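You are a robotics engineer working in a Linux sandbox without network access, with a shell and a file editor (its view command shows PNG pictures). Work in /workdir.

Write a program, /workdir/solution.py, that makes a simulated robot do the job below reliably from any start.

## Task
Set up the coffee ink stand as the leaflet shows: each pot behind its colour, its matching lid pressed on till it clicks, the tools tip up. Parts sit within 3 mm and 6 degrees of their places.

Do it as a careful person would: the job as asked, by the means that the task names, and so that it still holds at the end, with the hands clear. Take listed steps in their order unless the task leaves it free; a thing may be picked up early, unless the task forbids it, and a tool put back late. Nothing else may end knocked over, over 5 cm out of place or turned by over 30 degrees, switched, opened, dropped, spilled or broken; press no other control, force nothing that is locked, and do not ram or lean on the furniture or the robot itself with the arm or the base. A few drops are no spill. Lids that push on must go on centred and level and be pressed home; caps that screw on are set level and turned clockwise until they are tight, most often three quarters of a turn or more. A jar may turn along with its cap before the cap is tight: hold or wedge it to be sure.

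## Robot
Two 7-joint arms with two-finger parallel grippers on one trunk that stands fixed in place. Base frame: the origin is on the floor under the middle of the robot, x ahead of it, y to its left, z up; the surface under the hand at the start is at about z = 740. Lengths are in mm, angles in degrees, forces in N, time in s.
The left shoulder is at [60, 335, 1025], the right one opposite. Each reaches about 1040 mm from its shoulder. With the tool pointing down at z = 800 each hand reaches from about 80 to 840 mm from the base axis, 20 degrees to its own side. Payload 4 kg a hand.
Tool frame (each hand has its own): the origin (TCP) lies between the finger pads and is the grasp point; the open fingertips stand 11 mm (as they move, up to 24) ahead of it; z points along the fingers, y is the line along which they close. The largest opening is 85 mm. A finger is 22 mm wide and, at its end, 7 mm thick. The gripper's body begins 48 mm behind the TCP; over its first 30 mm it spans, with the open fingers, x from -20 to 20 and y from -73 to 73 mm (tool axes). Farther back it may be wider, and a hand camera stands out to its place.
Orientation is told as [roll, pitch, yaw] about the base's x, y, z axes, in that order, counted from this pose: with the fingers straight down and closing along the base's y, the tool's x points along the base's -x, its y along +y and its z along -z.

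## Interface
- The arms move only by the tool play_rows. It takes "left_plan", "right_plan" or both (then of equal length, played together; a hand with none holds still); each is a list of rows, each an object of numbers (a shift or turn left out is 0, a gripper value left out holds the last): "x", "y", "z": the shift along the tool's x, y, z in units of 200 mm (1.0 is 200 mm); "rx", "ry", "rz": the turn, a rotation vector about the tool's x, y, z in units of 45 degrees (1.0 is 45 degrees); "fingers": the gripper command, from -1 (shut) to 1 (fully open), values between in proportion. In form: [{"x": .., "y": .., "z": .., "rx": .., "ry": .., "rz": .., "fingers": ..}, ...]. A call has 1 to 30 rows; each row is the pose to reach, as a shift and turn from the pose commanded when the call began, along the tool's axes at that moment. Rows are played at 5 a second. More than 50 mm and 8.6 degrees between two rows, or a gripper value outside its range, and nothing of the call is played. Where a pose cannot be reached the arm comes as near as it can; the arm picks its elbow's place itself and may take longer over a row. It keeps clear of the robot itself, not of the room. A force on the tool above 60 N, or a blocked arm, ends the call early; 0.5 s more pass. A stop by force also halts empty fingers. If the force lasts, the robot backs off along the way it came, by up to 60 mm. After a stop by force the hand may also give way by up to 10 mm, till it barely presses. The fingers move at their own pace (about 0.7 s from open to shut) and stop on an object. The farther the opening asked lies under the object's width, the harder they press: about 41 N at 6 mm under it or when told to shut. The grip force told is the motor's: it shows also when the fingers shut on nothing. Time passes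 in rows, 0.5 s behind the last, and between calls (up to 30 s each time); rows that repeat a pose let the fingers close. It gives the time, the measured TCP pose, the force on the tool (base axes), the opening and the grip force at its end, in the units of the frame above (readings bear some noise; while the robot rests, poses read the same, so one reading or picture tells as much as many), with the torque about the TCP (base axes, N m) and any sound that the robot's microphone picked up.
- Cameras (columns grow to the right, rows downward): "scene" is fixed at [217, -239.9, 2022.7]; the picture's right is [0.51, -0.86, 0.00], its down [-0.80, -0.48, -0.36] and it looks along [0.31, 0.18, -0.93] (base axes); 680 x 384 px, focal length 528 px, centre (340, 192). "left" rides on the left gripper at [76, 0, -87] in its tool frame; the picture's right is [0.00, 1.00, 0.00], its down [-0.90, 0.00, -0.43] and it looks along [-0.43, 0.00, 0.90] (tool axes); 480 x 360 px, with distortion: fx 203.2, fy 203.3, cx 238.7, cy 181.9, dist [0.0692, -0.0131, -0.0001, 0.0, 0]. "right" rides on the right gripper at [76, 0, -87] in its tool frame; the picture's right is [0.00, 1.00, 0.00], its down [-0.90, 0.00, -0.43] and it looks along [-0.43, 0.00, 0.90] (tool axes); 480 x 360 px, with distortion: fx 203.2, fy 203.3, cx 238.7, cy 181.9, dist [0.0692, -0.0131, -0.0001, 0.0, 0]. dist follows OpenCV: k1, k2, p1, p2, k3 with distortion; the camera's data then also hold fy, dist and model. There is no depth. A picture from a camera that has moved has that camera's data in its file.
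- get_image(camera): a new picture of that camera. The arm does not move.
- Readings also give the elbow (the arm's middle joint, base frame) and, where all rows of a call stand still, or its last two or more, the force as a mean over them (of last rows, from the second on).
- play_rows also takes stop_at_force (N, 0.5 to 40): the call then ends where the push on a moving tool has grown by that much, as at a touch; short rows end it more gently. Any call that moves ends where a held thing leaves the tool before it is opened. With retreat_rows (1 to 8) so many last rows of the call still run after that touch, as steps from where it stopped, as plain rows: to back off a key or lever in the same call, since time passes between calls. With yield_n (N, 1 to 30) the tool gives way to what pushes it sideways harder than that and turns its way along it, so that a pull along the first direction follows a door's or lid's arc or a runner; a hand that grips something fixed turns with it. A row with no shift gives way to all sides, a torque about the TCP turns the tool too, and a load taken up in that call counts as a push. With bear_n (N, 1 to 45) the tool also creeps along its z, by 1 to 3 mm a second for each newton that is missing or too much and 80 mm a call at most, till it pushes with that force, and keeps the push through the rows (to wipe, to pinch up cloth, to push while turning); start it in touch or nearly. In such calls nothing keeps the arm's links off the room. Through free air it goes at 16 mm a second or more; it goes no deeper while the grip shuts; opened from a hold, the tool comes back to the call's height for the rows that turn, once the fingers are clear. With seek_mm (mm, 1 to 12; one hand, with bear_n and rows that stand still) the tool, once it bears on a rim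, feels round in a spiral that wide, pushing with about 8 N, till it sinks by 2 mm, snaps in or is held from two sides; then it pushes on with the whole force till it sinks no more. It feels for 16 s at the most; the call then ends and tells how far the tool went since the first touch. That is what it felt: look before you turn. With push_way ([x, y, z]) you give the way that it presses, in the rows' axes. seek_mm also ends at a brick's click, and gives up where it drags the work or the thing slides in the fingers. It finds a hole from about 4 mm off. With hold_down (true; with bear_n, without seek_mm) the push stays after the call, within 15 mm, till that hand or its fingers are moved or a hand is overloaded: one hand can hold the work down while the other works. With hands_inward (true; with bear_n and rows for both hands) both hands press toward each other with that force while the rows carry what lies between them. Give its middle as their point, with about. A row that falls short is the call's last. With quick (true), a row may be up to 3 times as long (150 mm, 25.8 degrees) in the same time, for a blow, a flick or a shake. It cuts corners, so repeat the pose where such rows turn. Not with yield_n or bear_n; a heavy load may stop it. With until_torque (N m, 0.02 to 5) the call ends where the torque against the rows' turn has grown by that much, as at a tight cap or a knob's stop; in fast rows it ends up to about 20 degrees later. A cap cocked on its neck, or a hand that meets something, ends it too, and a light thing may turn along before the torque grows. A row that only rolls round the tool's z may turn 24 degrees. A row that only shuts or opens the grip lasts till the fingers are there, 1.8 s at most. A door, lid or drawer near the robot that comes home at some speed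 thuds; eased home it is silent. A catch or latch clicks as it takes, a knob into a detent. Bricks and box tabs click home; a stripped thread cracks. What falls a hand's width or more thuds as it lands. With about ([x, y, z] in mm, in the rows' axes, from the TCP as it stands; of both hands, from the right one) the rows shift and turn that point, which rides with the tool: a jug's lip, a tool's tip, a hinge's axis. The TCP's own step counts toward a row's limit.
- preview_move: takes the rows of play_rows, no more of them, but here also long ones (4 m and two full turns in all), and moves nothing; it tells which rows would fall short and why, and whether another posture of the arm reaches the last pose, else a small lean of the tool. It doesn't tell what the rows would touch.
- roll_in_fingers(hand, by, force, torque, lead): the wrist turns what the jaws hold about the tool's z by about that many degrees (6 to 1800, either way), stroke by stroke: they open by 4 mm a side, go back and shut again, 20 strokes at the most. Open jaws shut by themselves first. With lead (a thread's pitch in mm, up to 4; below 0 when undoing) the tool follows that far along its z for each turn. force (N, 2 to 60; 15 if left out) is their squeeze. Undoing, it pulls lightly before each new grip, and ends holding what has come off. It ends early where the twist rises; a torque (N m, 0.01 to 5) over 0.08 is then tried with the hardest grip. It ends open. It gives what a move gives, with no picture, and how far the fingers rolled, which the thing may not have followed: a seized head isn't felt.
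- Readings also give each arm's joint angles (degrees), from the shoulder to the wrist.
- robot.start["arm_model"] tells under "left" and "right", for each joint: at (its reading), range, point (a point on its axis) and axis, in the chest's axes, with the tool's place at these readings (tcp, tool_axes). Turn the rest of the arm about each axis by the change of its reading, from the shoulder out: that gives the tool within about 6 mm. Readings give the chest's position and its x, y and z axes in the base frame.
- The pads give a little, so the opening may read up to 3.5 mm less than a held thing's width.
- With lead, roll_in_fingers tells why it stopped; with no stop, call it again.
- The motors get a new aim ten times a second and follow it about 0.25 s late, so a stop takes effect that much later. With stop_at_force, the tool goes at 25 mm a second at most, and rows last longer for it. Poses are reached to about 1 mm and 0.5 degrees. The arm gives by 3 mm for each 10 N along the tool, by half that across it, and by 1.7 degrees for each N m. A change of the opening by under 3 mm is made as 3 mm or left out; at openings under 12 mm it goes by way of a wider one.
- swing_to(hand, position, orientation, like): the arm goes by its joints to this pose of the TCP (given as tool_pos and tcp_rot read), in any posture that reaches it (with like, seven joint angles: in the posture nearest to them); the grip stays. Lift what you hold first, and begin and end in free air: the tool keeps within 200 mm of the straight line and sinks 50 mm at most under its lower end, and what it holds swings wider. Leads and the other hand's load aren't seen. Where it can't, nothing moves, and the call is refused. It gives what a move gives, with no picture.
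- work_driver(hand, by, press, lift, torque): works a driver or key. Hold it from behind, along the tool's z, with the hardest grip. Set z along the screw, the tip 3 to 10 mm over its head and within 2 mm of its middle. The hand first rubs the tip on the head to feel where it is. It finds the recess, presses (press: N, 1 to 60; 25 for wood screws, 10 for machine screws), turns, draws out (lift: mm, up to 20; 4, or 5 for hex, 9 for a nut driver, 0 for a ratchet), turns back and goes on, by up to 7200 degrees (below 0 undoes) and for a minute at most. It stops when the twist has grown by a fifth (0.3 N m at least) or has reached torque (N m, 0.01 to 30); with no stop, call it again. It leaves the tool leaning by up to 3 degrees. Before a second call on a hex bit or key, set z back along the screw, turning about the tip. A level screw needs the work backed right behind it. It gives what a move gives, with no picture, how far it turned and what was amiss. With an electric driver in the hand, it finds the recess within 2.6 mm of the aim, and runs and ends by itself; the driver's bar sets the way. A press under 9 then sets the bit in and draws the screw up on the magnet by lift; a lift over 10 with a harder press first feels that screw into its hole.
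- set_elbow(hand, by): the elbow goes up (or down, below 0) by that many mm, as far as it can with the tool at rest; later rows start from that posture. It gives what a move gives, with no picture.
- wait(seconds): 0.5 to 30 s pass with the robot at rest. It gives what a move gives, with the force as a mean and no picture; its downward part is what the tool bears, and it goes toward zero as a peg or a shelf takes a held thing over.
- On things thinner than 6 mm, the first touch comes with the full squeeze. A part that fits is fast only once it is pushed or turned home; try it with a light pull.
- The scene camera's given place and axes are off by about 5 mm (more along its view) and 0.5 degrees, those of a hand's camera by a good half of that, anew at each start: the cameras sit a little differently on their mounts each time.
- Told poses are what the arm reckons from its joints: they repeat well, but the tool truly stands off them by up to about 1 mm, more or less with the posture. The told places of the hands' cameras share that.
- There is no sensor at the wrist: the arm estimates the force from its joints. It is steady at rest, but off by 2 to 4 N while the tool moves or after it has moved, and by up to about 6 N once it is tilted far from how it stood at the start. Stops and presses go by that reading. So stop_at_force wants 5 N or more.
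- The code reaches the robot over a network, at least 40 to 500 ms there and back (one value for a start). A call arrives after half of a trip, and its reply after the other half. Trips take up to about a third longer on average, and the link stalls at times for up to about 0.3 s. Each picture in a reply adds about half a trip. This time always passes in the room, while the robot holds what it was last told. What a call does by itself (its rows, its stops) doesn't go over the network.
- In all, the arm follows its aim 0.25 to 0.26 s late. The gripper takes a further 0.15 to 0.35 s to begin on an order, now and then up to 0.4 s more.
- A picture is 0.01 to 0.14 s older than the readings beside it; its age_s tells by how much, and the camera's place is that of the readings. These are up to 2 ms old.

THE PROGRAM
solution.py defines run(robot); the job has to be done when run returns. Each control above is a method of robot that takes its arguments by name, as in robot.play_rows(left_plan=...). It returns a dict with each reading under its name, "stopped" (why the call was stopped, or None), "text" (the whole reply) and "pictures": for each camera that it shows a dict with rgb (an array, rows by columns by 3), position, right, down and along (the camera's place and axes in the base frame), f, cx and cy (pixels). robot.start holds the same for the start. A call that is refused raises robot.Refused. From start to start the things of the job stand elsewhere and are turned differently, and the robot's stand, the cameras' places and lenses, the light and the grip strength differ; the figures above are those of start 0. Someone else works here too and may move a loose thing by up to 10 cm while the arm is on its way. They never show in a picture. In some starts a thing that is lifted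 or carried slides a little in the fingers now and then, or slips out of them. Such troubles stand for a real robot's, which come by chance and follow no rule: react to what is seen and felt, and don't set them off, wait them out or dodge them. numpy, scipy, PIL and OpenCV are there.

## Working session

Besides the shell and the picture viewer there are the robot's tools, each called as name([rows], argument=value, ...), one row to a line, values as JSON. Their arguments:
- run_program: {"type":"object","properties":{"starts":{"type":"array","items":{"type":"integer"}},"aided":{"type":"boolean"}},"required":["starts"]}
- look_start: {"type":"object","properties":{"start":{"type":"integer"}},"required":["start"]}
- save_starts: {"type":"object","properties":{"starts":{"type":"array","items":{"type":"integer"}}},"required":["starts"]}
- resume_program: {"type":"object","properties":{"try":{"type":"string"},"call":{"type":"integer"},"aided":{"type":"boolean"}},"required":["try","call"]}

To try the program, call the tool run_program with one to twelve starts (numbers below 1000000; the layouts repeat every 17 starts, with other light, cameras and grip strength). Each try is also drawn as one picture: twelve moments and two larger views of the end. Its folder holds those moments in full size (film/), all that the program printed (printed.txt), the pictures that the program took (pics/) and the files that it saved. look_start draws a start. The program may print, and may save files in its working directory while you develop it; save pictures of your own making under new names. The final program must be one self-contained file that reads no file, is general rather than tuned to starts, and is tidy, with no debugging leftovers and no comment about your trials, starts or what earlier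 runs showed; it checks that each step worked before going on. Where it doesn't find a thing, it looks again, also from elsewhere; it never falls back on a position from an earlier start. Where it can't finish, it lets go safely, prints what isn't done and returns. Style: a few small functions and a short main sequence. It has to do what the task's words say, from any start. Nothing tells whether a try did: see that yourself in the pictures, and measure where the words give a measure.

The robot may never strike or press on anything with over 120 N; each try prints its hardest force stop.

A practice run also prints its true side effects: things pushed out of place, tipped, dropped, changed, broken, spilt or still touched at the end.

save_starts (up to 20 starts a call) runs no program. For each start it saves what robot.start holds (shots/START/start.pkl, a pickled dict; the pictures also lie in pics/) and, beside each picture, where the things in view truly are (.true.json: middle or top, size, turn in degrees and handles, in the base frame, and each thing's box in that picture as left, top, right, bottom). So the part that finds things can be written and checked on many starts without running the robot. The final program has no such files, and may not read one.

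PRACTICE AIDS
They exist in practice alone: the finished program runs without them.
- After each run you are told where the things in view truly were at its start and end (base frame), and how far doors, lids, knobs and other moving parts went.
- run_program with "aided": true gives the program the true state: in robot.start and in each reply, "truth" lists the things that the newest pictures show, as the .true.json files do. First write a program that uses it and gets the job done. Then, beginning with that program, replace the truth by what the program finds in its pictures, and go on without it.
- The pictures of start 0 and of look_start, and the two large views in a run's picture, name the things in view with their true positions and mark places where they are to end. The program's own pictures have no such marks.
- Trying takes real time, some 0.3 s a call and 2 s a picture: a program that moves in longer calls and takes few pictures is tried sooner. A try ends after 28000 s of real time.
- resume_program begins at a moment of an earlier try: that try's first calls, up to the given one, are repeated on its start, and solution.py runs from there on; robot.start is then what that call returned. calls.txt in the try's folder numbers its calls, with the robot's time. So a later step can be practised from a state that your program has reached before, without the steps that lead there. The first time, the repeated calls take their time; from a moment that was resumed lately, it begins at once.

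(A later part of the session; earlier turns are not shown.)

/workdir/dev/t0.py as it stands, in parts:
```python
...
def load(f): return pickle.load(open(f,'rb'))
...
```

run_program(starts=[126,127,128,129,130,131,132,133,134,135,136,137])

```text
start 126: the program ran to its end; ended at 1021 s after 653 calls; force stops 0; side effects: none; picture: runs/042_start126/film.png
truly, at the start (base frame, mm): pale coffee ink pot middle [606.0, 186.0, 768.0], turned 179.0 degrees; light coffee ink pot middle [535.0, 90.0, 768.0], turned -90.0 degrees; strong coffee ink pot middle [535.0, 170.0, 768.0], turned -90.0 degrees; dark coffee ink pot middle [615.0, 90.0, 768.0], turned -90.0 degrees; rail post middle [695.0, 80.0, 784.0], turned -90.0 degrees; rail post middle [695.0, 20.0, 784.0], turned -90.0 degrees; tool rail middle [760.0, 50.0, 762.0], turned -90.0 degrees; inking fork middle [695.0, -290.0, 825.0], turned -90.0 degrees; wash brush middle [695.0, -220.0, 828.0], turned -90.0 degrees; dip pen middle [695.0, -160.0, 826.0], turned -90.0 degrees; pot lid middle [535.0, -370.0, 755.0], turned -90.0 degrees; pot lid middle [615.0, -370.0, 755.0], turned -90.0 degrees; pot lid middle [615.0, -290.0, 755.0], turned -90.0 degrees; pot lid middle [517.0, -309.0, 755.0], turned 120.0 degrees; ink stand base middle [565.0, -100.0, 760.0], turned -90.0 degrees; ink stand project board middle [635.0, -100.0, 764.0], turned -90.0 degrees
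truly, at the end (base frame, mm): strong coffee ink pot middle [542.0, -127.0, 776.0], turned -90.0 degrees; dark coffee ink pot middle [541.0, -183.0, 776.0], turned -90.0 degrees; rail post middle [600.0, -8.0, 792.0], turned -90.0 degrees; rail post middle [600.0, -192.0, 792.0], turned -90.0 degrees; tool rail middle [599.0, -100.0, 818.0], turned -90.0 degrees; inking fork middle [600.0, -52.0, 833.0], turned -90.0 degrees; wash brush middle [599.0, -100.0, 836.0], turned -90.0 degrees; dip pen middle [599.0, -148.0, 834.0], turned -90.0 degrees; pot lid middle [542.0, -16.0, 795.0], turned -90.0 degrees; pot lid middle [542.0, -72.0, 794.0], turned -90.0 degrees; pot lid middle [542.0, -127.0, 794.0], turned -90.0 degrees; pot lid middle [541.0, -182.0, 795.0], turned 121.0 degrees; yellow t-shirt middle [669.0, -633.0, 774.0], its own corners (two of the hem, then the upper outer ends) [[738.0, -633.0, 742.0], [681.0, -633.0, 741.0], [641.0, -539.0, 741.0], [728.0, -715.0, 745.0]], the middle of its top edge [578.0, -627.0, 741.0], 21% lying open; ink stand base middle [565.0, -100.0, 760.0], turned -90.0 degrees
The stand is set up.

start 127: the program ran to its end; ended at 964 s after 735 calls; force stops 0; side effects: none; picture: runs/042_start127/film.png
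truly, at the start (base frame, mm): pale coffee ink pot middle [615.0, 220.0, 768.0], turned -90.0 degrees; light coffee ink pot middle [535.0, 140.0, 768.0], turned -90.0 degrees; strong coffee ink pot middle [535.0, 220.0, 768.0], turned -90.0 degrees; dark coffee ink pot middle [615.0, 140.0, 768.0], turned -90.0 degrees; rail post middle [695.0, 130.0, 784.0], turned -90.0 degrees; rail post middle [695.0, 70.0, 784.0], turned -90.0 degrees; tool rail middle [760.0, 100.0, 762.0], turned -90.0 degrees; inking fork middle [695.0, -240.0, 825.0], turned -90.0 degrees; wash brush middle [695.0, -170.0, 828.0], turned -90.0 degrees; dip pen middle [695.0, -110.0, 826.0], turned -90.0 degrees; pot lid middle [535.0, -320.0, 755.0], turned -90.0 degrees; pot lid middle [599.0, -313.0, 755.0], turned -100.0 degrees; pot lid middle [615.0, -240.0, 755.0], turned -90.0 degrees; pot lid middle [552.0, -222.0, 755.0], turned -90.0 degrees; ink stand base middle [565.0, -50.0, 760.0], turned -90.0 degrees; ink stand project board middle [635.0, -50.0, 764.0], turned -90.0 degrees
truly, at the end (base frame, mm): strong coffee ink pot middle [542.0, -77.0, 776.0], turned -91.0 degrees; dark coffee ink pot middle [542.0, -131.0, 776.0], turned -90.0 degrees; rail post middle [599.0, 42.0, 792.0], turned -89.0 degrees; rail post middle [600.0, -142.0, 792.0], turned -90.0 degrees; tool rail middle [600.0, -50.0, 818.0], turned -90.0 degrees; inking fork middle [600.0, -1.0, 833.0], turned -89.0 degrees; wash brush middle [600.0, -49.0, 836.0], turned -90.0 degrees; dip pen middle [600.0, -97.0, 834.0], turned -90.0 degrees; pot lid middle [541.0, 34.0, 794.0], turned -90.0 degrees; pot lid middle [541.0, -21.0, 794.0], turned -100.0 degrees; pot lid middle [542.0, -77.0, 794.0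], turned -89.0 degrees; pot lid middle [542.0, -131.0, 794.0], turned -90.0 degrees; yellow t-shirt middle [669.0, -583.0, 774.0], its own corners (two of the hem, then the upper outer ends) [[738.0, -583.0, 742.0], [681.0, -583.0, 741.0], [641.0, -489.0, 741.0], [728.0, -665.0, 745.0]], the middle of its top edge [578.0, -577.0, 741.0], 21% lying open; ink stand base middle [565.0, -49.0, 760.0], turned -90.0 degrees
The stand is set up.

start 128: the program ran to its end; ended at 802 s after 620 calls; force stops 0; side effects: none; picture: runs/042_start128/film.png
truly, at the start (base frame, mm): pale coffee ink pot middle [615.0, 170.0, 768.0], turned -90.0 degrees; light coffee ink pot middle [548.0, 78.0, 768.0], turned -92.0 degrees; strong coffee ink pot middle [535.0, 170.0, 768.0], turned -90.0 degrees; dark coffee ink pot middle [615.0, 90.0, 768.0], turned -90.0 degrees; rail post middle [695.0, 80.0, 784.0], turned -90.0 degrees; rail post middle [695.0, 20.0, 784.0], turned -90.0 degrees; tool rail middle [760.0, 50.0, 762.0], turned -90.0 degrees; inking fork middle [695.0, -290.0, 825.0], turned -90.0 degrees; wash brush middle [695.0, -220.0, 828.0], turned -90.0 degrees; dip pen middle [695.0, -160.0, 826.0], turned -90.0 degrees; pot lid middle [535.0, -370.0, 755.0], turned -90.0 degrees; pot lid middle [615.0, -370.0, 755.0], turned -90.0 degrees; pot lid middle [615.0, -290.0, 755.0], turned -90.0 degrees; pot lid middle [535.0, -290.0, 755.0], turned -90.0 degrees; ink stand base middle [565.0, -100.0, 760.0], turned -90.0 degrees; ink stand project board middle [635.0, -100.0, 764.0], turned -90.0 degrees
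truly, at the end (base frame, mm): strong coffee ink pot middle [542.0, -128.0, 776.0], turned -90.0 degrees; dark coffee ink pot middle [542.0, -183.0, 776.0], turned -92.0 degrees; rail post middle [599.0, -9.0, 792.0], turned -90.0 degrees; rail post middle [600.0, -193.0, 792.0], turned -90.0 degrees; tool rail middle [599.0, -100.0, 818.0], turned -90.0 degrees; inking fork middle [599.0, -52.0, 833.0], turned -90.0 degrees; wash brush middle [600.0, -101.0, 836.0], turned -90.0 degrees; dip pen middle [599.0, -148.0, 834.0], turned -90.0 degrees; pot lid middle [541.0, -18.0, 794.0], turned -90.0 degrees; pot lid middle [541.0, -73.0, 794.0], turned -90.0 degrees; pot lid middle [542.0, -128.0, 794.0], turned -90.0 degrees; pot lid middle [542.0, -182.0, 795.0], turned -90.0 degrees; yellow t-shirt middle [669.0, -633.0, 774.0], its own corners (two of the hem, then the upper outer ends) [[738.0, -633.0, 742.0], [681.0, -633.0, 741.0], [640.0, -539.0, 741.0], [728.0, -715.0, 745.0]], the middle of its top edge [578.0, -628.0, 741.0], 21% lying open; ink stand base middle [565.0, -100.0, 760.0], turned -90.0 degrees
The stand is set up.

start 129: the program ran to its end; ended at 1051 s after 668 calls; force stops 0; side effects: none; picture: runs/042_start129/film.png
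truly, at the start (base frame, mm): pale coffee ink pot middle [615.0, 220.0, 768.0], turned -90.0 degrees; light coffee ink pot middle [525.0, 152.0, 768.0], turned -135.0 degrees; strong coffee ink pot middle [535.0, 220.0, 768.0], turned -90.0 degrees; dark coffee ink pot middle [629.0, 156.0, 768.0], turned -166.0 degrees; rail post middle [695.0, 130.0, 784.0], turned -90.0 degrees; rail post middle [695.0, 70.0, 784.0], turned -90.0 degrees; tool rail middle [760.0, 100.0, 762.0], turned -90.0 degrees; inking fork middle [695.0, -240.0, 825.0], turned -90.0 degrees; wash brush middle [695.0, -170.0, 828.0], turned -90.0 degrees; dip pen middle [695.0, -110.0, 826.0], turned -90.0 degrees; pot lid middle [535.0, -320.0, 755.0], turned -90.0 degrees; pot lid middle [615.0, -320.0, 755.0], turned -90.0 degrees; pot lid middle [615.0, -240.0, 755.0], turned -90.0 degrees; pot lid middle [535.0, -240.0, 755.0], turned -90.0 degrees; ink stand base middle [565.0, -50.0, 760.0], turned -90.0 degrees; ink stand project board middle [635.0, -50.0, 764.0], turned -90.0 degrees
truly, at the end (base frame, mm): pale coffee ink pot middle [542.0, 33.0, 776.0], turned -90.0 degrees; light coffee ink pot middle [542.0, -22.0, 776.0], turned -135.0 degrees; strong coffee ink pot middle [541.0, -77.0, 776.0], turned -90.0 degrees; dark coffee ink pot middle [542.0, -133.0, 776.0], turned -166.0 degrees; rail post middle [600.0, 42.0, 792.0], turned -90.0 degrees; rail post middle [599.0, -142.0, 792.0], turned -90.0 degrees; tool rail middle [599.0, -50.0, 818.0], turned -90.0 degrees; inking fork middle [598.0, -2.0, 833.0], turned -90.0 degrees; wash brush middle [598.0, -50.0, 836.0], turned -90.0 degrees; dip pen middle [599.0, -98.0, 834.0], turned -92.0 degrees; pot lid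 middle [542.0, 33.0, 794.0], turned -90.0 degrees; pot lid middle [542.0, -22.0, 794.0], turned -90.0 degrees; pot lid middle [541.0, -77.0, 794.0], turned -90.0 degrees; pot lid middle [542.0, -133.0, 794.0], turned -90.0 degrees; yellow t-shirt middle [669.0, -583.0, 774.0], its own corners (two of the hem, then the upper outer ends) [[738.0, -583.0, 742.0], [681.0, -583.0, 741.0], [641.0, -489.0, 741.0], [728.0, -665.0, 745.0]], the middle of its top edge [578.0, -577.0, 741.0], 21% lying open; ink stand base middle [565.0, -50.0, 760.0], turned -90.0 degrees
The stand is set up.

start 130: the program ran to its end; ended at 731 s after 660 calls; force stops 0; side effects: none; picture: runs/042_start130/film.png
truly, at the start (base frame, mm): pale coffee ink pot middle [623.0, 140.0, 768.0], turned -56.0 degrees; light coffee ink pot middle [540.0, 21.0, 768.0], turned 122.0 degrees; strong coffee ink pot middle [535.0, 120.0, 768.0], turned -90.0 degrees; dark coffee ink pot middle [615.0, 40.0, 768.0], turned -90.0 degrees; rail post middle [695.0, 30.0, 784.0], turned -90.0 degrees; rail post middle [695.0, -30.0, 784.0], turned -90.0 degrees; tool rail middle [760.0, 0.0, 762.0], turned -90.0 degrees; inking fork middle [695.0, -340.0, 825.0], turned -90.0 degrees; wash brush middle [695.0, -270.0, 828.0], turned -90.0 degrees; dip pen middle [695.0, -210.0, 826.0], turned -90.0 degrees; pot lid middle [551.0, -439.0, 755.0], turned 17.0 degrees; pot lid middle [627.0, -426.0, 755.0], turned 121.0 degrees; pot lid middle [615.0, -340.0, 755.0], turned -90.0 degrees; pot lid middle [535.0, -340.0, 755.0], turned -90.0 degrees; ink stand base middle [565.0, -150.0, 760.0], turned -90.0 degrees; ink stand project board middle [635.0, -150.0, 764.0], turned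 -90.0 degrees
truly, at the end (base frame, mm): strong coffee ink pot middle [541.0, -178.0, 776.0], turned -90.0 degrees; dark coffee ink pot middle [542.0, -232.0, 776.0], turned -91.0 degrees; rail post middle [598.0, -58.0, 792.0], turned -90.0 degrees; rail post middle [599.0, -242.0, 792.0], turned -90.0 degrees; tool rail middle [598.0, -149.0, 818.0], turned -90.0 degrees; inking fork middle [599.0, -101.0, 833.0], turned -90.0 degrees; wash brush middle [598.0, -149.0, 836.0], turned -89.0 degrees; dip pen middle [598.0, -198.0, 834.0], turned -90.0 degrees; pot lid middle [540.0, -68.0, 794.0], turned 16.0 degrees; pot lid middle [540.0, -123.0, 794.0], turned 120.0 degrees; pot lid middle [541.0, -178.0, 794.0], turned -90.0 degrees; pot lid middle [542.0, -232.0, 794.0], turned -90.0 degrees; yellow t-shirt middle [669.0, -683.0, 774.0], its own corners (two of the hem, then the upper outer ends) [[738.0, -683.0, 742.0], [681.0, -683.0, 741.0], [641.0, -589.0, 741.0], [728.0, -765.0, 745.0]], the middle of its top edge [578.0, -677.0, 741.0], 21% lying open; ink stand base middle [565.0, -150.0, 760.0], turned -90.0 degrees
The stand is set up.

start 131: the program ran to its end; ended at 983 s after 734 calls; force stops 0; side effects: none; picture: runs/042_start131/film.png
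truly, at the start (base frame, mm): pale coffee ink pot middle [615.0, 270.0, 768.0], turned -90.0 degrees; light coffee ink pot middle [535.0, 190.0, 768.0], turned -90.0 degrees; strong coffee ink pot middle [535.0, 270.0, 768.0], turned -90.0 degrees; dark coffee ink pot middle [615.0, 190.0, 768.0], turned -90.0 degrees; rail post middle [695.0, 180.0, 784.0], turned -90.0 degrees; rail post middle [695.0, 120.0, 784.0], turned -90.0 degrees; tool rail middle [760.0, 150.0, 762.0], turned -90.0 degrees; inking fork middle [695.0, -190.0, 825.0], turned -90.0 degrees; wash brush middle [695.0, -120.0, 828.0], turned -90.0 degrees; dip pen middle [695.0, -60.0, 826.0], turned -90.0 degrees; pot lid middle [552.0, -251.0, 755.0], turned 29.0 degrees; pot lid middle [615.0, -270.0, 755.0], turned -90.0 degrees; pot lid middle [615.0, -190.0, 755.0], turned -90.0 degrees; pot lid middle [535.0, -190.0, 755.0], turned -90.0 degrees; ink stand base middle [565.0, 0.0, 760.0], turned -90.0 degrees; ink stand project board middle [635.0, 0.0, 764.0], turned -90.0 degrees
truly, at the end (base frame, mm): pale coffee ink pot middle [542.0, 82.0, 776.0], turned -88.0 degrees; light coffee ink pot middle [542.0, 27.0, 776.0], turned -90.0 degrees; strong coffee ink pot middle [541.0, -28.0, 776.0], turned -90.0 degrees; dark coffee ink pot middle [541.0, -83.0, 776.0], turned -89.0 degrees; rail post middle [599.0, 91.0, 792.0], turned -90.0 degrees; rail post middle [599.0, -93.0, 792.0], turned -90.0 degrees; tool rail middle [599.0, -1.0, 818.0], turned -90.0 degrees; inking fork middle [598.0, 47.0, 833.0], turned -90.0 degrees; wash brush middle [599.0, -1.0, 836.0], turned -90.0 degrees; dip pen middle [599.0, -49.0, 834.0], turned -90.0 degrees; pot lid middle [542.0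, 82.0, 794.0], turned 29.0 degrees; pot lid middle [542.0, 27.0, 794.0], turned -90.0 degrees; pot lid middle [541.0, -28.0, 794.0], turned -90.0 degrees; pot lid middle [541.0, -83.0, 794.0], turned -90.0 degrees; yellow t-shirt middle [669.0, -533.0, 774.0], its own corners (two of the hem, then the upper outer ends) [[738.0, -533.0, 742.0], [681.0, -533.0, 741.0], [641.0, -439.0, 741.0], [728.0, -615.0, 745.0]], the middle of its top edge [578.0, -527.0, 741.0], 21% lying open; ink stand base middle [565.0, 0.0, 760.0], turned -90.0 degrees
The stand is set up.

start 132: the program ran to its end; ended at 879 s after 707 calls; force stops 0; side effects: none; picture: runs/042_start132/film.png
truly, at the start (base frame, mm): pale coffee ink pot middle [615.0, 170.0, 768.0], turned -90.0 degrees; light coffee ink pot middle [535.0, 90.0, 768.0], turned -90.0 degrees; strong coffee ink pot middle [535.0, 170.0, 768.0], turned -90.0 degrees; dark coffee ink pot middle [615.0, 90.0, 768.0], turned -90.0 degrees; rail post middle [695.0, 80.0, 784.0], turned -90.0 degrees; rail post middle [695.0, 20.0, 784.0], turned -90.0 degrees; tool rail middle [760.0, 50.0, 762.0], turned -90.0 degrees; inking fork middle [695.0, -290.0, 825.0], turned -90.0 degrees; wash brush middle [695.0, -220.0, 828.0], turned -90.0 degrees; dip pen middle [695.0, -160.0, 826.0], turned -90.0 degrees; pot lid middle [519.0, -384.0, 755.0], turned 67.0 degrees; pot lid middle [615.0, -370.0, 755.0], turned -90.0 degrees; pot lid middle [599.0, -272.0, 755.0], turned 13.0 degrees; pot lid middle [532.0, -281.0, 755.0], turned -127.0 degrees; ink stand base middle [565.0, -100.0, 760.0], turned -90.0 degrees; ink stand project board middle [635.0, -100.0, 764.0], turned -90.0 degrees
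truly, at the end (base frame, mm): pale coffee ink pot middle [542.0, -18.0, 776.0], turned -91.0 degrees; light coffee ink pot middle [542.0, -73.0, 776.0], turned -90.0 degrees; strong coffee ink pot middle [542.0, -128.0, 776.0], turned -90.0 degrees; dark coffee ink pot middle [542.0, -183.0, 776.0], turned -90.0 degrees; rail post middle [600.0, -8.0, 792.0], turned -90.0 degrees; rail post middle [600.0, -193.0, 792.0], turned -90.0 degrees; tool rail middle [599.0, -101.0, 818.0], turned -90.0 degrees; inking fork middle [600.0, -53.0, 833.0], turned -90.0 degrees; wash brush middle [600.0, -101.0, 836.0], turned -89.0 degrees; dip pen middle [599.0, -148.0, 834.0], turned -90.0 degrees; pot lid middle [542.0, -18.0, 794.0], turned 67.0 degrees; pot lid middle [542.0, -73.0, 794.0], turned -90.0 degrees; pot lid middle [542.0, -128.0, 794.0], turned 13.0 degrees; pot lid middle [542.0, -183.0, 794.0], turned -127.0 degrees; yellow t-shirt middle [669.0, -633.0, 774.0], its own corners (two of the hem, then the upper outer ends) [[738.0, -633.0, 742.0], [681.0, -633.0, 741.0], [641.0, -539.0, 741.0], [728.0, -715.0, 745.0]], the middle of its top edge [578.0, -627.0, 741.0], 21% lying open; ink stand base middle [565.0, -100.0, 760.0], turned -90.0 degrees
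The stand is set up.

start 133: the program ran to its end; ended at 814 s after 666 calls; force stops 0; side effects: none; picture: runs/042_start133/film.png
truly, at the start (base frame, mm): pale coffee ink pot middle [615.0, 320.0, 768.0], turned -90.0 degrees; light coffee ink pot middle [535.0, 240.0, 768.0], turned -90.0 degrees; strong coffee ink pot middle [535.0, 320.0, 768.0], turned -90.0 degrees; dark coffee ink pot middle [615.0, 240.0, 768.0], turned -90.0 degrees; rail post middle [695.0, 230.0, 784.0], turned -90.0 degrees; rail post middle [695.0, 170.0, 784.0], turned -90.0 degrees; tool rail middle [760.0, 200.0, 762.0], turned -90.0 degrees; inking fork middle [695.0, -140.0, 825.0], turned -90.0 degrees; wash brush middle [695.0, -70.0, 828.0], turned -90.0 degrees; dip pen middle [695.0, -10.0, 826.0], turned -90.0 degrees; pot lid middle [535.0, -220.0, 755.0], turned -90.0 degrees; pot lid middle [602.0, -205.0, 755.0], turned -57.0 degrees; pot lid middle [615.0, -140.0, 755.0], turned -90.0 degrees; pot lid middle [534.0, -159.0, 755.0], turned 136.0 degrees; ink stand base middle [565.0, 50.0, 760.0], turned -90.0 degrees; ink stand project board middle [635.0, 50.0, 764.0], turned -90.0 degrees
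truly, at the end (base frame, mm): strong coffee ink pot middle [541.0, 23.0, 776.0], turned -90.0 degrees; dark coffee ink pot middle [541.0, -32.0, 776.0], turned -90.0 degrees; rail post middle [599.0, 142.0, 792.0], turned -90.0 degrees; rail post middle [599.0, -41.0, 792.0], turned -90.0 degrees; tool rail middle [599.0, 50.0, 818.0], turned -90.0 degrees; inking fork middle [599.0, 98.0, 833.0], turned -90.0 degrees; wash brush middle [599.0, 51.0, 836.0], turned -90.0 degrees; dip pen middle [599.0, 3.0, 834.0], turned -90.0 degrees; pot lid middle [541.0, 134.0, 794.0], turned -90.0 degrees; pot lid middle [541.0, 78.0, 794.0], turned -57.0 degrees; pot lid middle [541.0, 23.0, 794.0], turned -81.0 degrees; pot lid middle [541.0, -32.0, 794.0], turned 136.0 degrees; yellow t-shirt middle [669.0, -483.0, 774.0], its own corners (two of the hem, then the upper outer ends) [[738.0, -483.0, 742.0], [681.0, -483.0, 741.0], [641.0, -389.0, 741.0], [728.0, -565.0, 745.0]], the middle of its top edge [578.0, -477.0, 741.0], 21% lying open; ink stand base middle [565.0, 51.0, 760.0], turned -90.0 degrees
red lid: the right arm fell short (stopped in row 5 (right hand): the held thing left the tool); looking again
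The stand is set up.

start 134: the program ran to its end; ended at 751 s after 659 calls; force stops 0; side effects: none; picture: runs/042_start134/film.png
truly, at the start (base frame, mm): pale coffee ink pot middle [615.0, 170.0, 768.0], turned -90.0 degrees; light coffee ink pot middle [535.0, 90.0, 768.0], turned -90.0 degrees; strong coffee ink pot middle [547.0, 171.0, 768.0], turned 57.0 degrees; dark coffee ink pot middle [629.0, 100.0, 768.0], turned -79.0 degrees; rail post middle [695.0, 80.0, 784.0], turned -90.0 degrees; rail post middle [695.0, 20.0, 784.0], turned -90.0 degrees; tool rail middle [760.0, 50.0, 762.0], turned -90.0 degrees; inking fork middle [695.0, -290.0, 825.0], turned -90.0 degrees; wash brush middle [695.0, -220.0, 828.0], turned -90.0 degrees; dip pen middle [695.0, -160.0, 826.0], turned -90.0 degrees; pot lid middle [535.0, -370.0, 755.0], turned -90.0 degrees; pot lid middle [615.0, -370.0, 755.0], turned -90.0 degrees; pot lid middle [615.0, -290.0, 755.0], turned -90.0 degrees; pot lid middle [535.0, -290.0, 755.0], turned -90.0 degrees; ink stand base middle [565.0, -100.0, 760.0], turned -90.0 degrees; ink stand project board middle [635.0, -100.0, 764.0], turned -90.0 degrees
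truly, at the end (base frame, mm): pale coffee ink pot middle [542.0, -18.0, 776.0], turned -90.0 degrees; light coffee ink pot middle [541.0, -73.0, 776.0], turned -90.0 degrees; strong coffee ink pot middle [541.0, -128.0, 776.0], turned 57.0 degrees; dark coffee ink pot middle [542.0, -183.0, 776.0], turned -79.0 degrees; rail post middle [600.0, -9.0, 792.0], turned -90.0 degrees; rail post middle [599.0, -193.0, 792.0], turned -90.0 degrees; tool rail middle [600.0, -101.0, 818.0], turned -90.0 degrees; inking fork middle [601.0, -53.0, 833.0], turned -90.0 degrees; wash brush middle [600.0, -101.0, 836.0], turned -90.0 degrees; dip pen middle [600.0, -149.0, 834.0], turned -90.0 degrees; pot lid middle [542.0, -18.0, 794.0], turned -90.0 degrees; pot lid middle [541.0, -73.0, 794.0], turned -90.0 degrees; pot lid middle [541.0, -128.0, 794.0], turned -90.0 degrees; pot lid middle [542.0, -183.0, 795.0], turned -90.0 degrees; yellow t-shirt middle [669.0, -633.0, 774.0], its own corners (two of the hem, then the upper outer ends) [[738.0, -633.0, 742.0], [681.0, -633.0, 741.0], [641.0, -539.0, 741.0], [728.0, -715.0, 745.0]], the middle of its top edge [578.0, -627.0, 741.0], 21% lying open; ink stand base middle [565.0, -100.0, 760.0], turned -90.0 degrees
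The stand is set up.

start 135: the program ran to its end; ended at 789 s after 692 calls; force stops 0; side effects: none; picture: runs/042_start135/film.png
truly, at the start (base frame, mm): pale coffee ink pot middle [615.0, 220.0, 768.0], turned -90.0 degrees; light coffee ink pot middle [535.0, 140.0, 768.0], turned -90.0 degrees; strong coffee ink pot middle [524.0, 208.0, 768.0], turned -5.0 degrees; dark coffee ink pot middle [627.0, 140.0, 768.0], turned 93.0 degrees; rail post middle [695.0, 130.0, 784.0], turned -90.0 degrees; rail post middle [695.0, 70.0, 784.0], turned -90.0 degrees; tool rail middle [760.0, 100.0, 762.0], turned -90.0 degrees; inking fork middle [695.0, -240.0, 825.0], turned -90.0 degrees; wash brush middle [695.0, -170.0, 828.0], turned -90.0 degrees; dip pen middle [695.0, -110.0, 826.0], turned -90.0 degrees; pot lid middle [535.0, -320.0, 755.0], turned -90.0 degrees; pot lid middle [615.0, -320.0, 755.0], turned -90.0 degrees; pot lid middle [615.0, -240.0, 755.0], turned -90.0 degrees; pot lid middle [535.0, -240.0, 755.0], turned -90.0 degrees; ink stand base middle [565.0, -50.0, 760.0], turned -90.0 degrees; ink stand project board middle [635.0, -50.0, 764.0], turned -90.0 degrees
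truly, at the end (base frame, mm): strong coffee ink pot middle [542.0, -76.0, 776.0], turned -6.0 degrees; dark coffee ink pot middle [541.0, -132.0, 776.0], turned 94.0 degrees; rail post middle [600.0, 43.0, 792.0], turned -90.0 degrees; rail post middle [600.0, -142.0, 792.0], turned -90.0 degrees; tool rail middle [599.0, -50.0, 818.0], turned -90.0 degrees; inking fork middle [599.0, -2.0, 833.0], turned -90.0 degrees; wash brush middle [599.0, -49.0, 836.0], turned -90.0 degrees; dip pen middle [599.0, -98.0, 834.0], turned -90.0 degrees; pot lid middle [542.0, 34.0, 794.0], turned -90.0 degrees; pot lid middle [542.0, -21.0, 794.0], turned -90.0 degrees; pot lid middle [542.0, -76.0, 794.0], turned -90.0 degrees; pot lid middle [541.0, -132.0, 794.0], turned -90.0 degrees; yellow t-shirt middle [669.0, -583.0, 774.0], its own corners (two of the hem, then the upper outer ends) [[738.0, -583.0, 742.0], [681.0, -583.0, 741.0], [641.0, -489.0, 741.0], [728.0, -665.0, 745.0]], the middle of its top edge [578.0, -577.0, 741.0], 21% lying open; ink stand base middle [566.0, -50.0, 760.0], turned -90.0 degrees
orange pot: the orange pot is no longer where it was; looking again
The stand is set up.

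start 136: the program ran to its end; ended at 1086 s after 699 calls; force stops 0; side effects: none; picture: runs/042_start136/film.png
truly, at the start (base frame, mm): pale coffee ink pot middle [615.0, 170.0, 768.0], turned -90.0 degrees; light coffee ink pot middle [535.0, 90.0, 768.0], turned -90.0 degrees; strong coffee ink pot middle [535.0, 170.0, 768.0], turned -90.0 degrees; dark coffee ink pot middle [596.0, 83.0, 768.0], turned 35.0 degrees; rail post middle [695.0, 80.0, 784.0], turned -90.0 degrees; rail post middle [695.0, 20.0, 784.0], turned -90.0 degrees; tool rail middle [760.0, 50.0, 762.0], turned -90.0 degrees; inking fork middle [695.0, -290.0, 825.0], turned -90.0 degrees; wash brush middle [695.0, -220.0, 828.0], turned -90.0 degrees; dip pen middle [695.0, -160.0, 826.0], turned -90.0 degrees; pot lid middle [535.0, -370.0, 755.0], turned -90.0 degrees; pot lid middle [615.0, -370.0, 755.0], turned -90.0 degrees; pot lid middle [615.0, -290.0, 755.0], turned -90.0 degrees; pot lid middle [535.0, -290.0, 755.0], turned -90.0 degrees; ink stand base middle [565.0, -100.0, 760.0], turned -90.0 degrees; ink stand project board middle [635.0, -100.0, 764.0], turned -90.0 degrees
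truly, at the end (base frame, mm): strong coffee ink pot middle [542.0, -127.0, 776.0], turned -90.0 degrees; dark coffee ink pot middle [542.0, -182.0, 776.0], turned 34.0 degrees; rail post middle [600.0, -8.0, 792.0], turned -90.0 degrees; rail post middle [600.0, -192.0, 792.0], turned -90.0 degrees; tool rail middle [599.0, -100.0, 818.0], turned -90.0 degrees; inking fork middle [599.0, -51.0, 833.0], turned -90.0 degrees; wash brush middle [599.0, -99.0, 836.0], turned -90.0 degrees; dip pen middle [599.0, -147.0, 834.0], turned -90.0 degrees; pot lid middle [542.0, -17.0, 794.0], turned -90.0 degrees; pot lid middle [542.0, -72.0, 794.0], turned -90.0 degrees; pot lid middle [542.0, -127.0, 794.0], turned -90.0 degrees; pot lid middle [542.0, -182.0, 794.0], turned -90.0 degrees; yellow t-shirt middle [669.0, -633.0, 774.0], its own corners (two of the hem, then the upper outer ends) [[738.0, -633.0, 742.0], [681.0, -633.0, 741.0], [640.0, -539.0, 741.0], [728.0, -715.0, 745.0]], the middle of its top edge [578.0, -628.0, 741.0], 21% lying open; ink stand base middle [566.0, -100.0, 760.0], turned -90.0 degrees
The stand is set up.

start 137: the program ran to its end; ended at 1251 s after 775 calls; force stops 0; side effects: none; picture: runs/042_start137/film.png
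truly, at the start (base frame, mm): pale coffee ink pot middle [615.0, 270.0, 768.0], turned -90.0 degrees; light coffee ink pot middle [549.0, 190.0, 768.0], turned 165.0 degrees; strong coffee ink pot middle [535.0, 270.0, 768.0], turned -90.0 degrees; dark coffee ink pot middle [630.0, 209.0, 768.0], turned -57.0 degrees; rail post middle [695.0, 180.0, 784.0], turned -90.0 degrees; rail post middle [695.0, 120.0, 784.0], turned -90.0 degrees; tool rail middle [760.0, 150.0, 762.0], turned -90.0 degrees; inking fork middle [695.0, -190.0, 825.0], turned -90.0 degrees; wash brush middle [695.0, -120.0, 828.0], turned -90.0 degrees; dip pen middle [695.0, -60.0, 826.0], turned -90.0 degrees; pot lid middle [535.0, -270.0, 755.0], turned -90.0 degrees; pot lid middle [615.0, -270.0, 755.0], turned -90.0 degrees; pot lid middle [615.0, -190.0, 755.0], turned -90.0 degrees; pot lid middle [535.0, -190.0, 755.0], turned -90.0 degrees; ink stand base middle [565.0, 0.0, 760.0], turned -90.0 degrees; ink stand project board middle [635.0, 0.0, 764.0], turned -90.0 degrees
truly, at the end (base frame, mm): pale coffee ink pot middle [541.0, 83.0, 776.0], turned -90.0 degrees; light coffee ink pot middle [542.0, 28.0, 776.0], turned 63.0 degrees; strong coffee ink pot middle [542.0, -28.0, 776.0], turned -90.0 degrees; dark coffee ink pot middle [542.0, -82.0, 776.0], turned -56.0 degrees; rail post middle [600.0, 92.0, 792.0], turned -90.0 degrees; rail post middle [600.0, -92.0, 792.0], turned -90.0 degrees; tool rail middle [600.0, 0.0, 818.0], turned -90.0 degrees; inking fork middle [601.0, 48.0, 833.0], turned -89.0 degrees; wash brush middle [599.0, 0.0, 836.0], turned -90.0 degrees; dip pen middle [600.0, -48.0, 834.0], turned -90.0 degrees; pot lid middle [541.0, 83.0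, 794.0], turned -80.0 degrees; pot lid middle [542.0, 28.0, 794.0], turned -80.0 degrees; pot lid middle [542.0, -28.0, 794.0], turned -90.0 degrees; pot lid middle [542.0, -82.0, 794.0], turned -90.0 degrees; yellow t-shirt middle [669.0, -533.0, 774.0], its own corners (two of the hem, then the upper outer ends) [[738.0, -533.0, 742.0], [681.0, -533.0, 741.0], [640.0, -439.0, 741.0], [728.0, -615.0, 745.0]], the middle of its top edge [578.0, -528.0, 741.0], 21% lying open; ink stand base middle [566.0, 0.0, 760.0], turned -90.0 degrees
orange pot: the left arm fell short (stopped in row 5 (left hand): the held thing left the tool); looking again
The stand is set up.
```

```bash
cd /workdir; python3 - <<'E'
import glob,json,cv2,numpy as np
by=dict(zip(range(126,138),(-100,-50,-100,-50,-150,0,-100,50,-100,-50,-100,0))); ims=[]
for n,y in by.items():
    fs=sorted(glob.glob(f'runs/042_start{n}/pics/*.png'),key=lambda f:int(f.split('/')[-1].split('_')[0]))[-16:]
    cams=[json.load(open(f[:-4]+'.json')) for f in fs]
    k=min(range(len(fs)),key=lambda k:abs(cams[k]['position'][1]-y)+cams[k]['position'][0]); c=cams[k]
    d=np.array([575,y,815])-c['position']; z=d@c['along']; u,v=c['cx']+c['f']*(d@c['right'])/z,c['cy']+c['f']*(d@c['down'])/z
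    im=cv2.resize(cv2.getRectSubPix(cv2.imread(fs[k]),(220,190),(float(u),float(v))),None,fx=2,fy=2,interpolation=cv2.INTER_CUBIC)[::-1,::-1].copy()
    cv2.putText(im,str(n),(5,370),0,.8,(255,255,255),2); ims.append(im)
cv2.imwrite('v/final.png',np.vstack([np.hstack(ims[i:i+4]) for i in (0,4,8)]))
E
md5sum solution.py runs/042_start137/solution.py; grep -n "#" solution.py | grep -v -- "-----" | sed 's/.*# //' | head -40; tail -22 solution.py
```

```text
af76f5b4749b4d299d92694d6b074c96  solution.py
af76f5b4749b4d299d92694d6b074c96  runs/042_start137/solution.py
(colour, points that show it)
polylines along its visible edges
(radius, bottom, top) of a round thing
its edges count only next to this colour
between the fingers
height of the grip on the part, and how far ahead of the TCP it lies
of the hand
of its foot above the mat while it is carried
how far it goes down into or onto its seat
heights of its foot above the mat at which it may stand ready
how much of it is hidden where it stands ready, and in its seat
how far its middle may be seen off its place
of a part that can fall on its side
its pose in the base's frame
the part that takes it
how it looks on its side, if that differs
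overexposed orange turns yellowish
joint angles of a posture that leaves the wrist free to turn
from the wrist to the TCP, and at most to the shoulder
above the mat, the open fingers pass over the whole kit
correction of the camera's told pose
gains that take the camera's colour cast out
the stand's base, as this arm reckons it
whether a click was heard while it moved
Places are counted from the base, with y towards the hand's own side.
parts are carried along the stand this far behind their seats
towards the shoulder, for reach
ahead of the TCP, with the fingers nearly shut
from the base, to the hand's side
x, y, yaw
The hand as boxes: height over the fingertips at which each begins, its ends in x, its y beyond the opening.
the lids and the rail vouch for what is under them
    except Trouble as trouble:
        print(f"The {hand.side} hand could not be parked: {trouble}.")


def run(robot):
    hands = [Hand(robot, "left"), Hand(robot, "right")]
    steps, done = leaflet_steps(dict(zip(INKS, POCKET_YS))), []
    try:
        steps = survey(hands)
        for part in steps:
            install(hands, part, done)
            done.append(part)
        for part in steps:
            if part.kind not in (POT_KIND, POST_KIND):      # the lids and the rail vouch for what is under them
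                done.remove(part)
                done += [part] if still_right(hands, part, done) else []
    except Trouble as trouble:
        print(f"Stopped: {trouble}.")
    for hand in hands:
        withdraw(hand)
    left = [part.name for part in steps if part not in done]
    print(f"Not in place: {', '.join(left)}." if left else "The stand is set up.")
```

View /workdir/v/final.png

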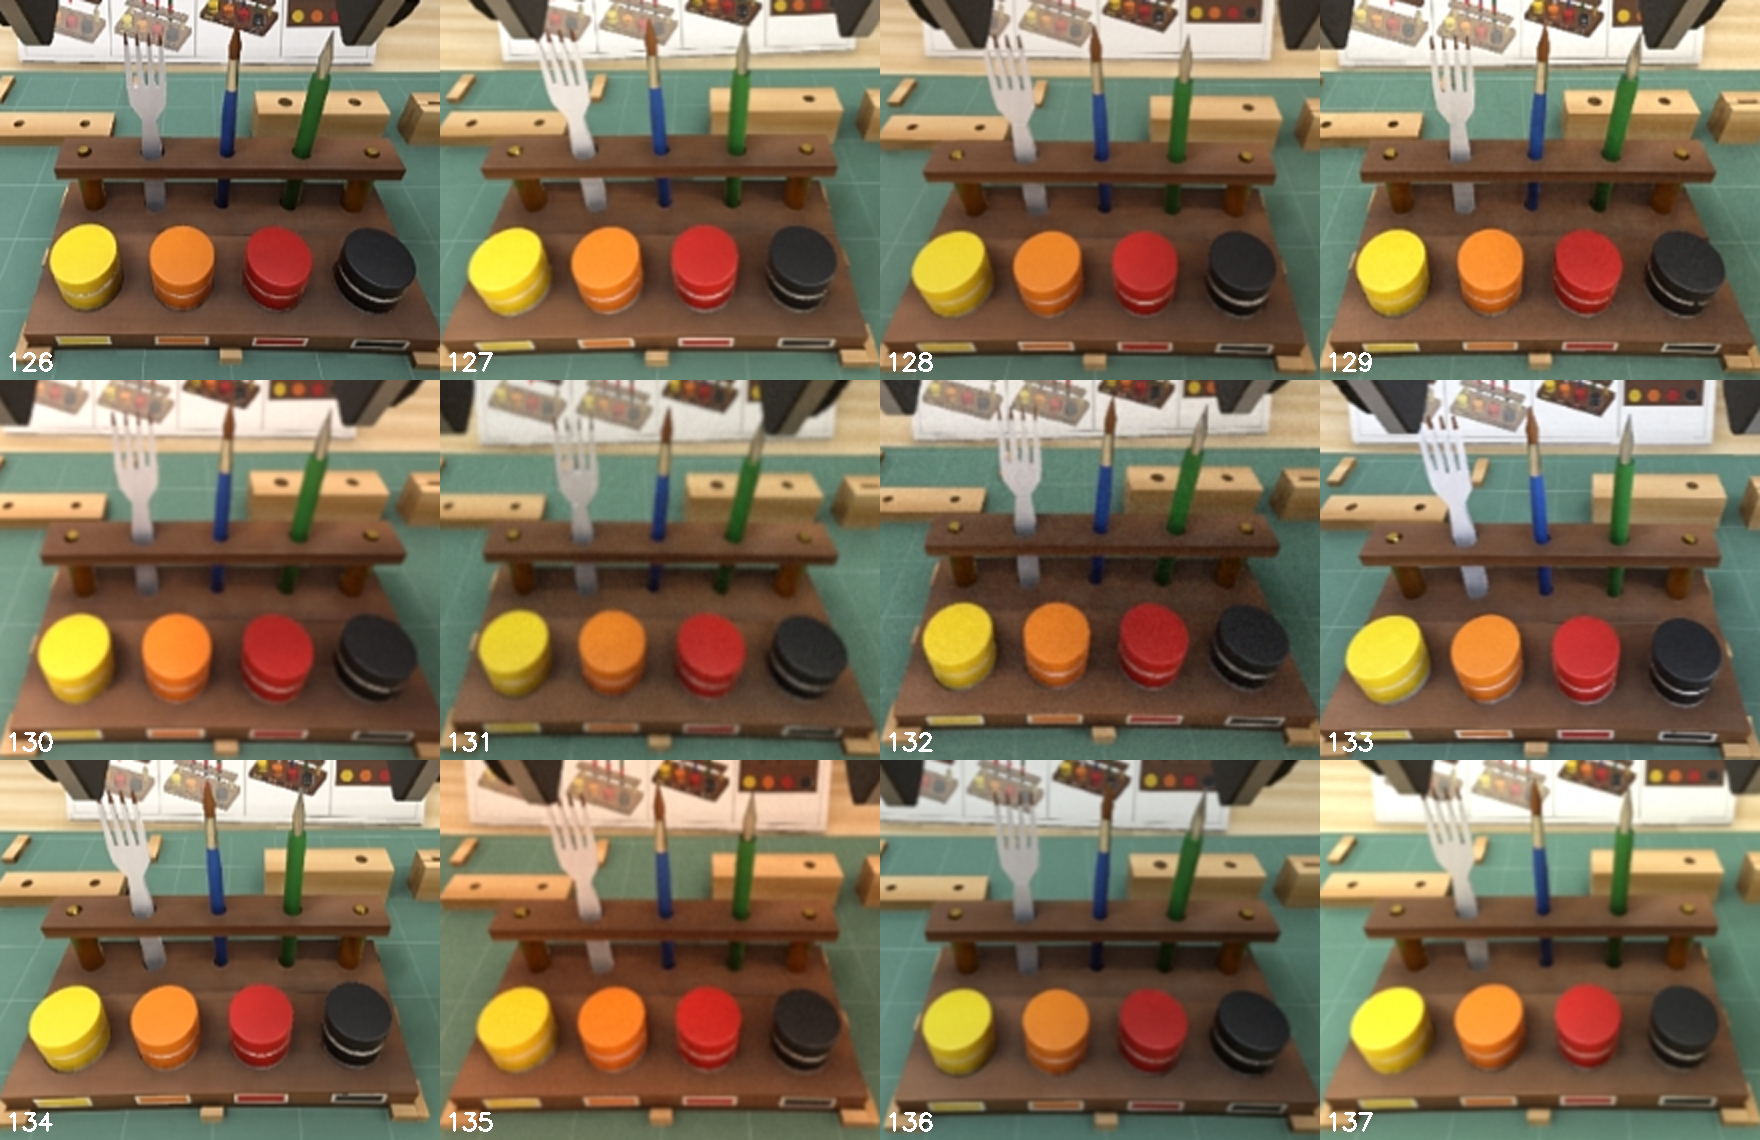

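View /workdir/runs/042_start137/film.png

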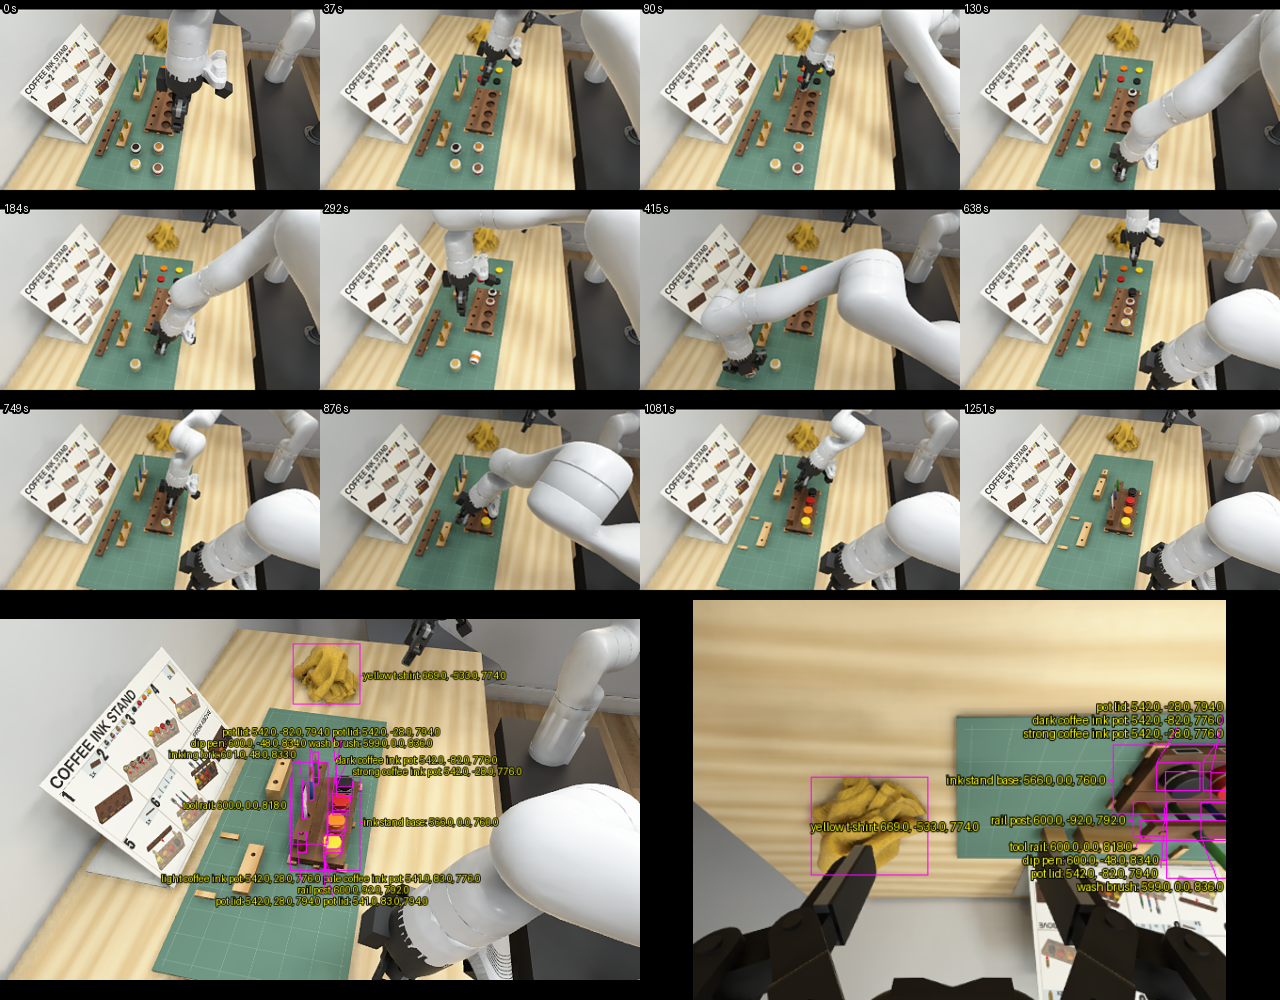

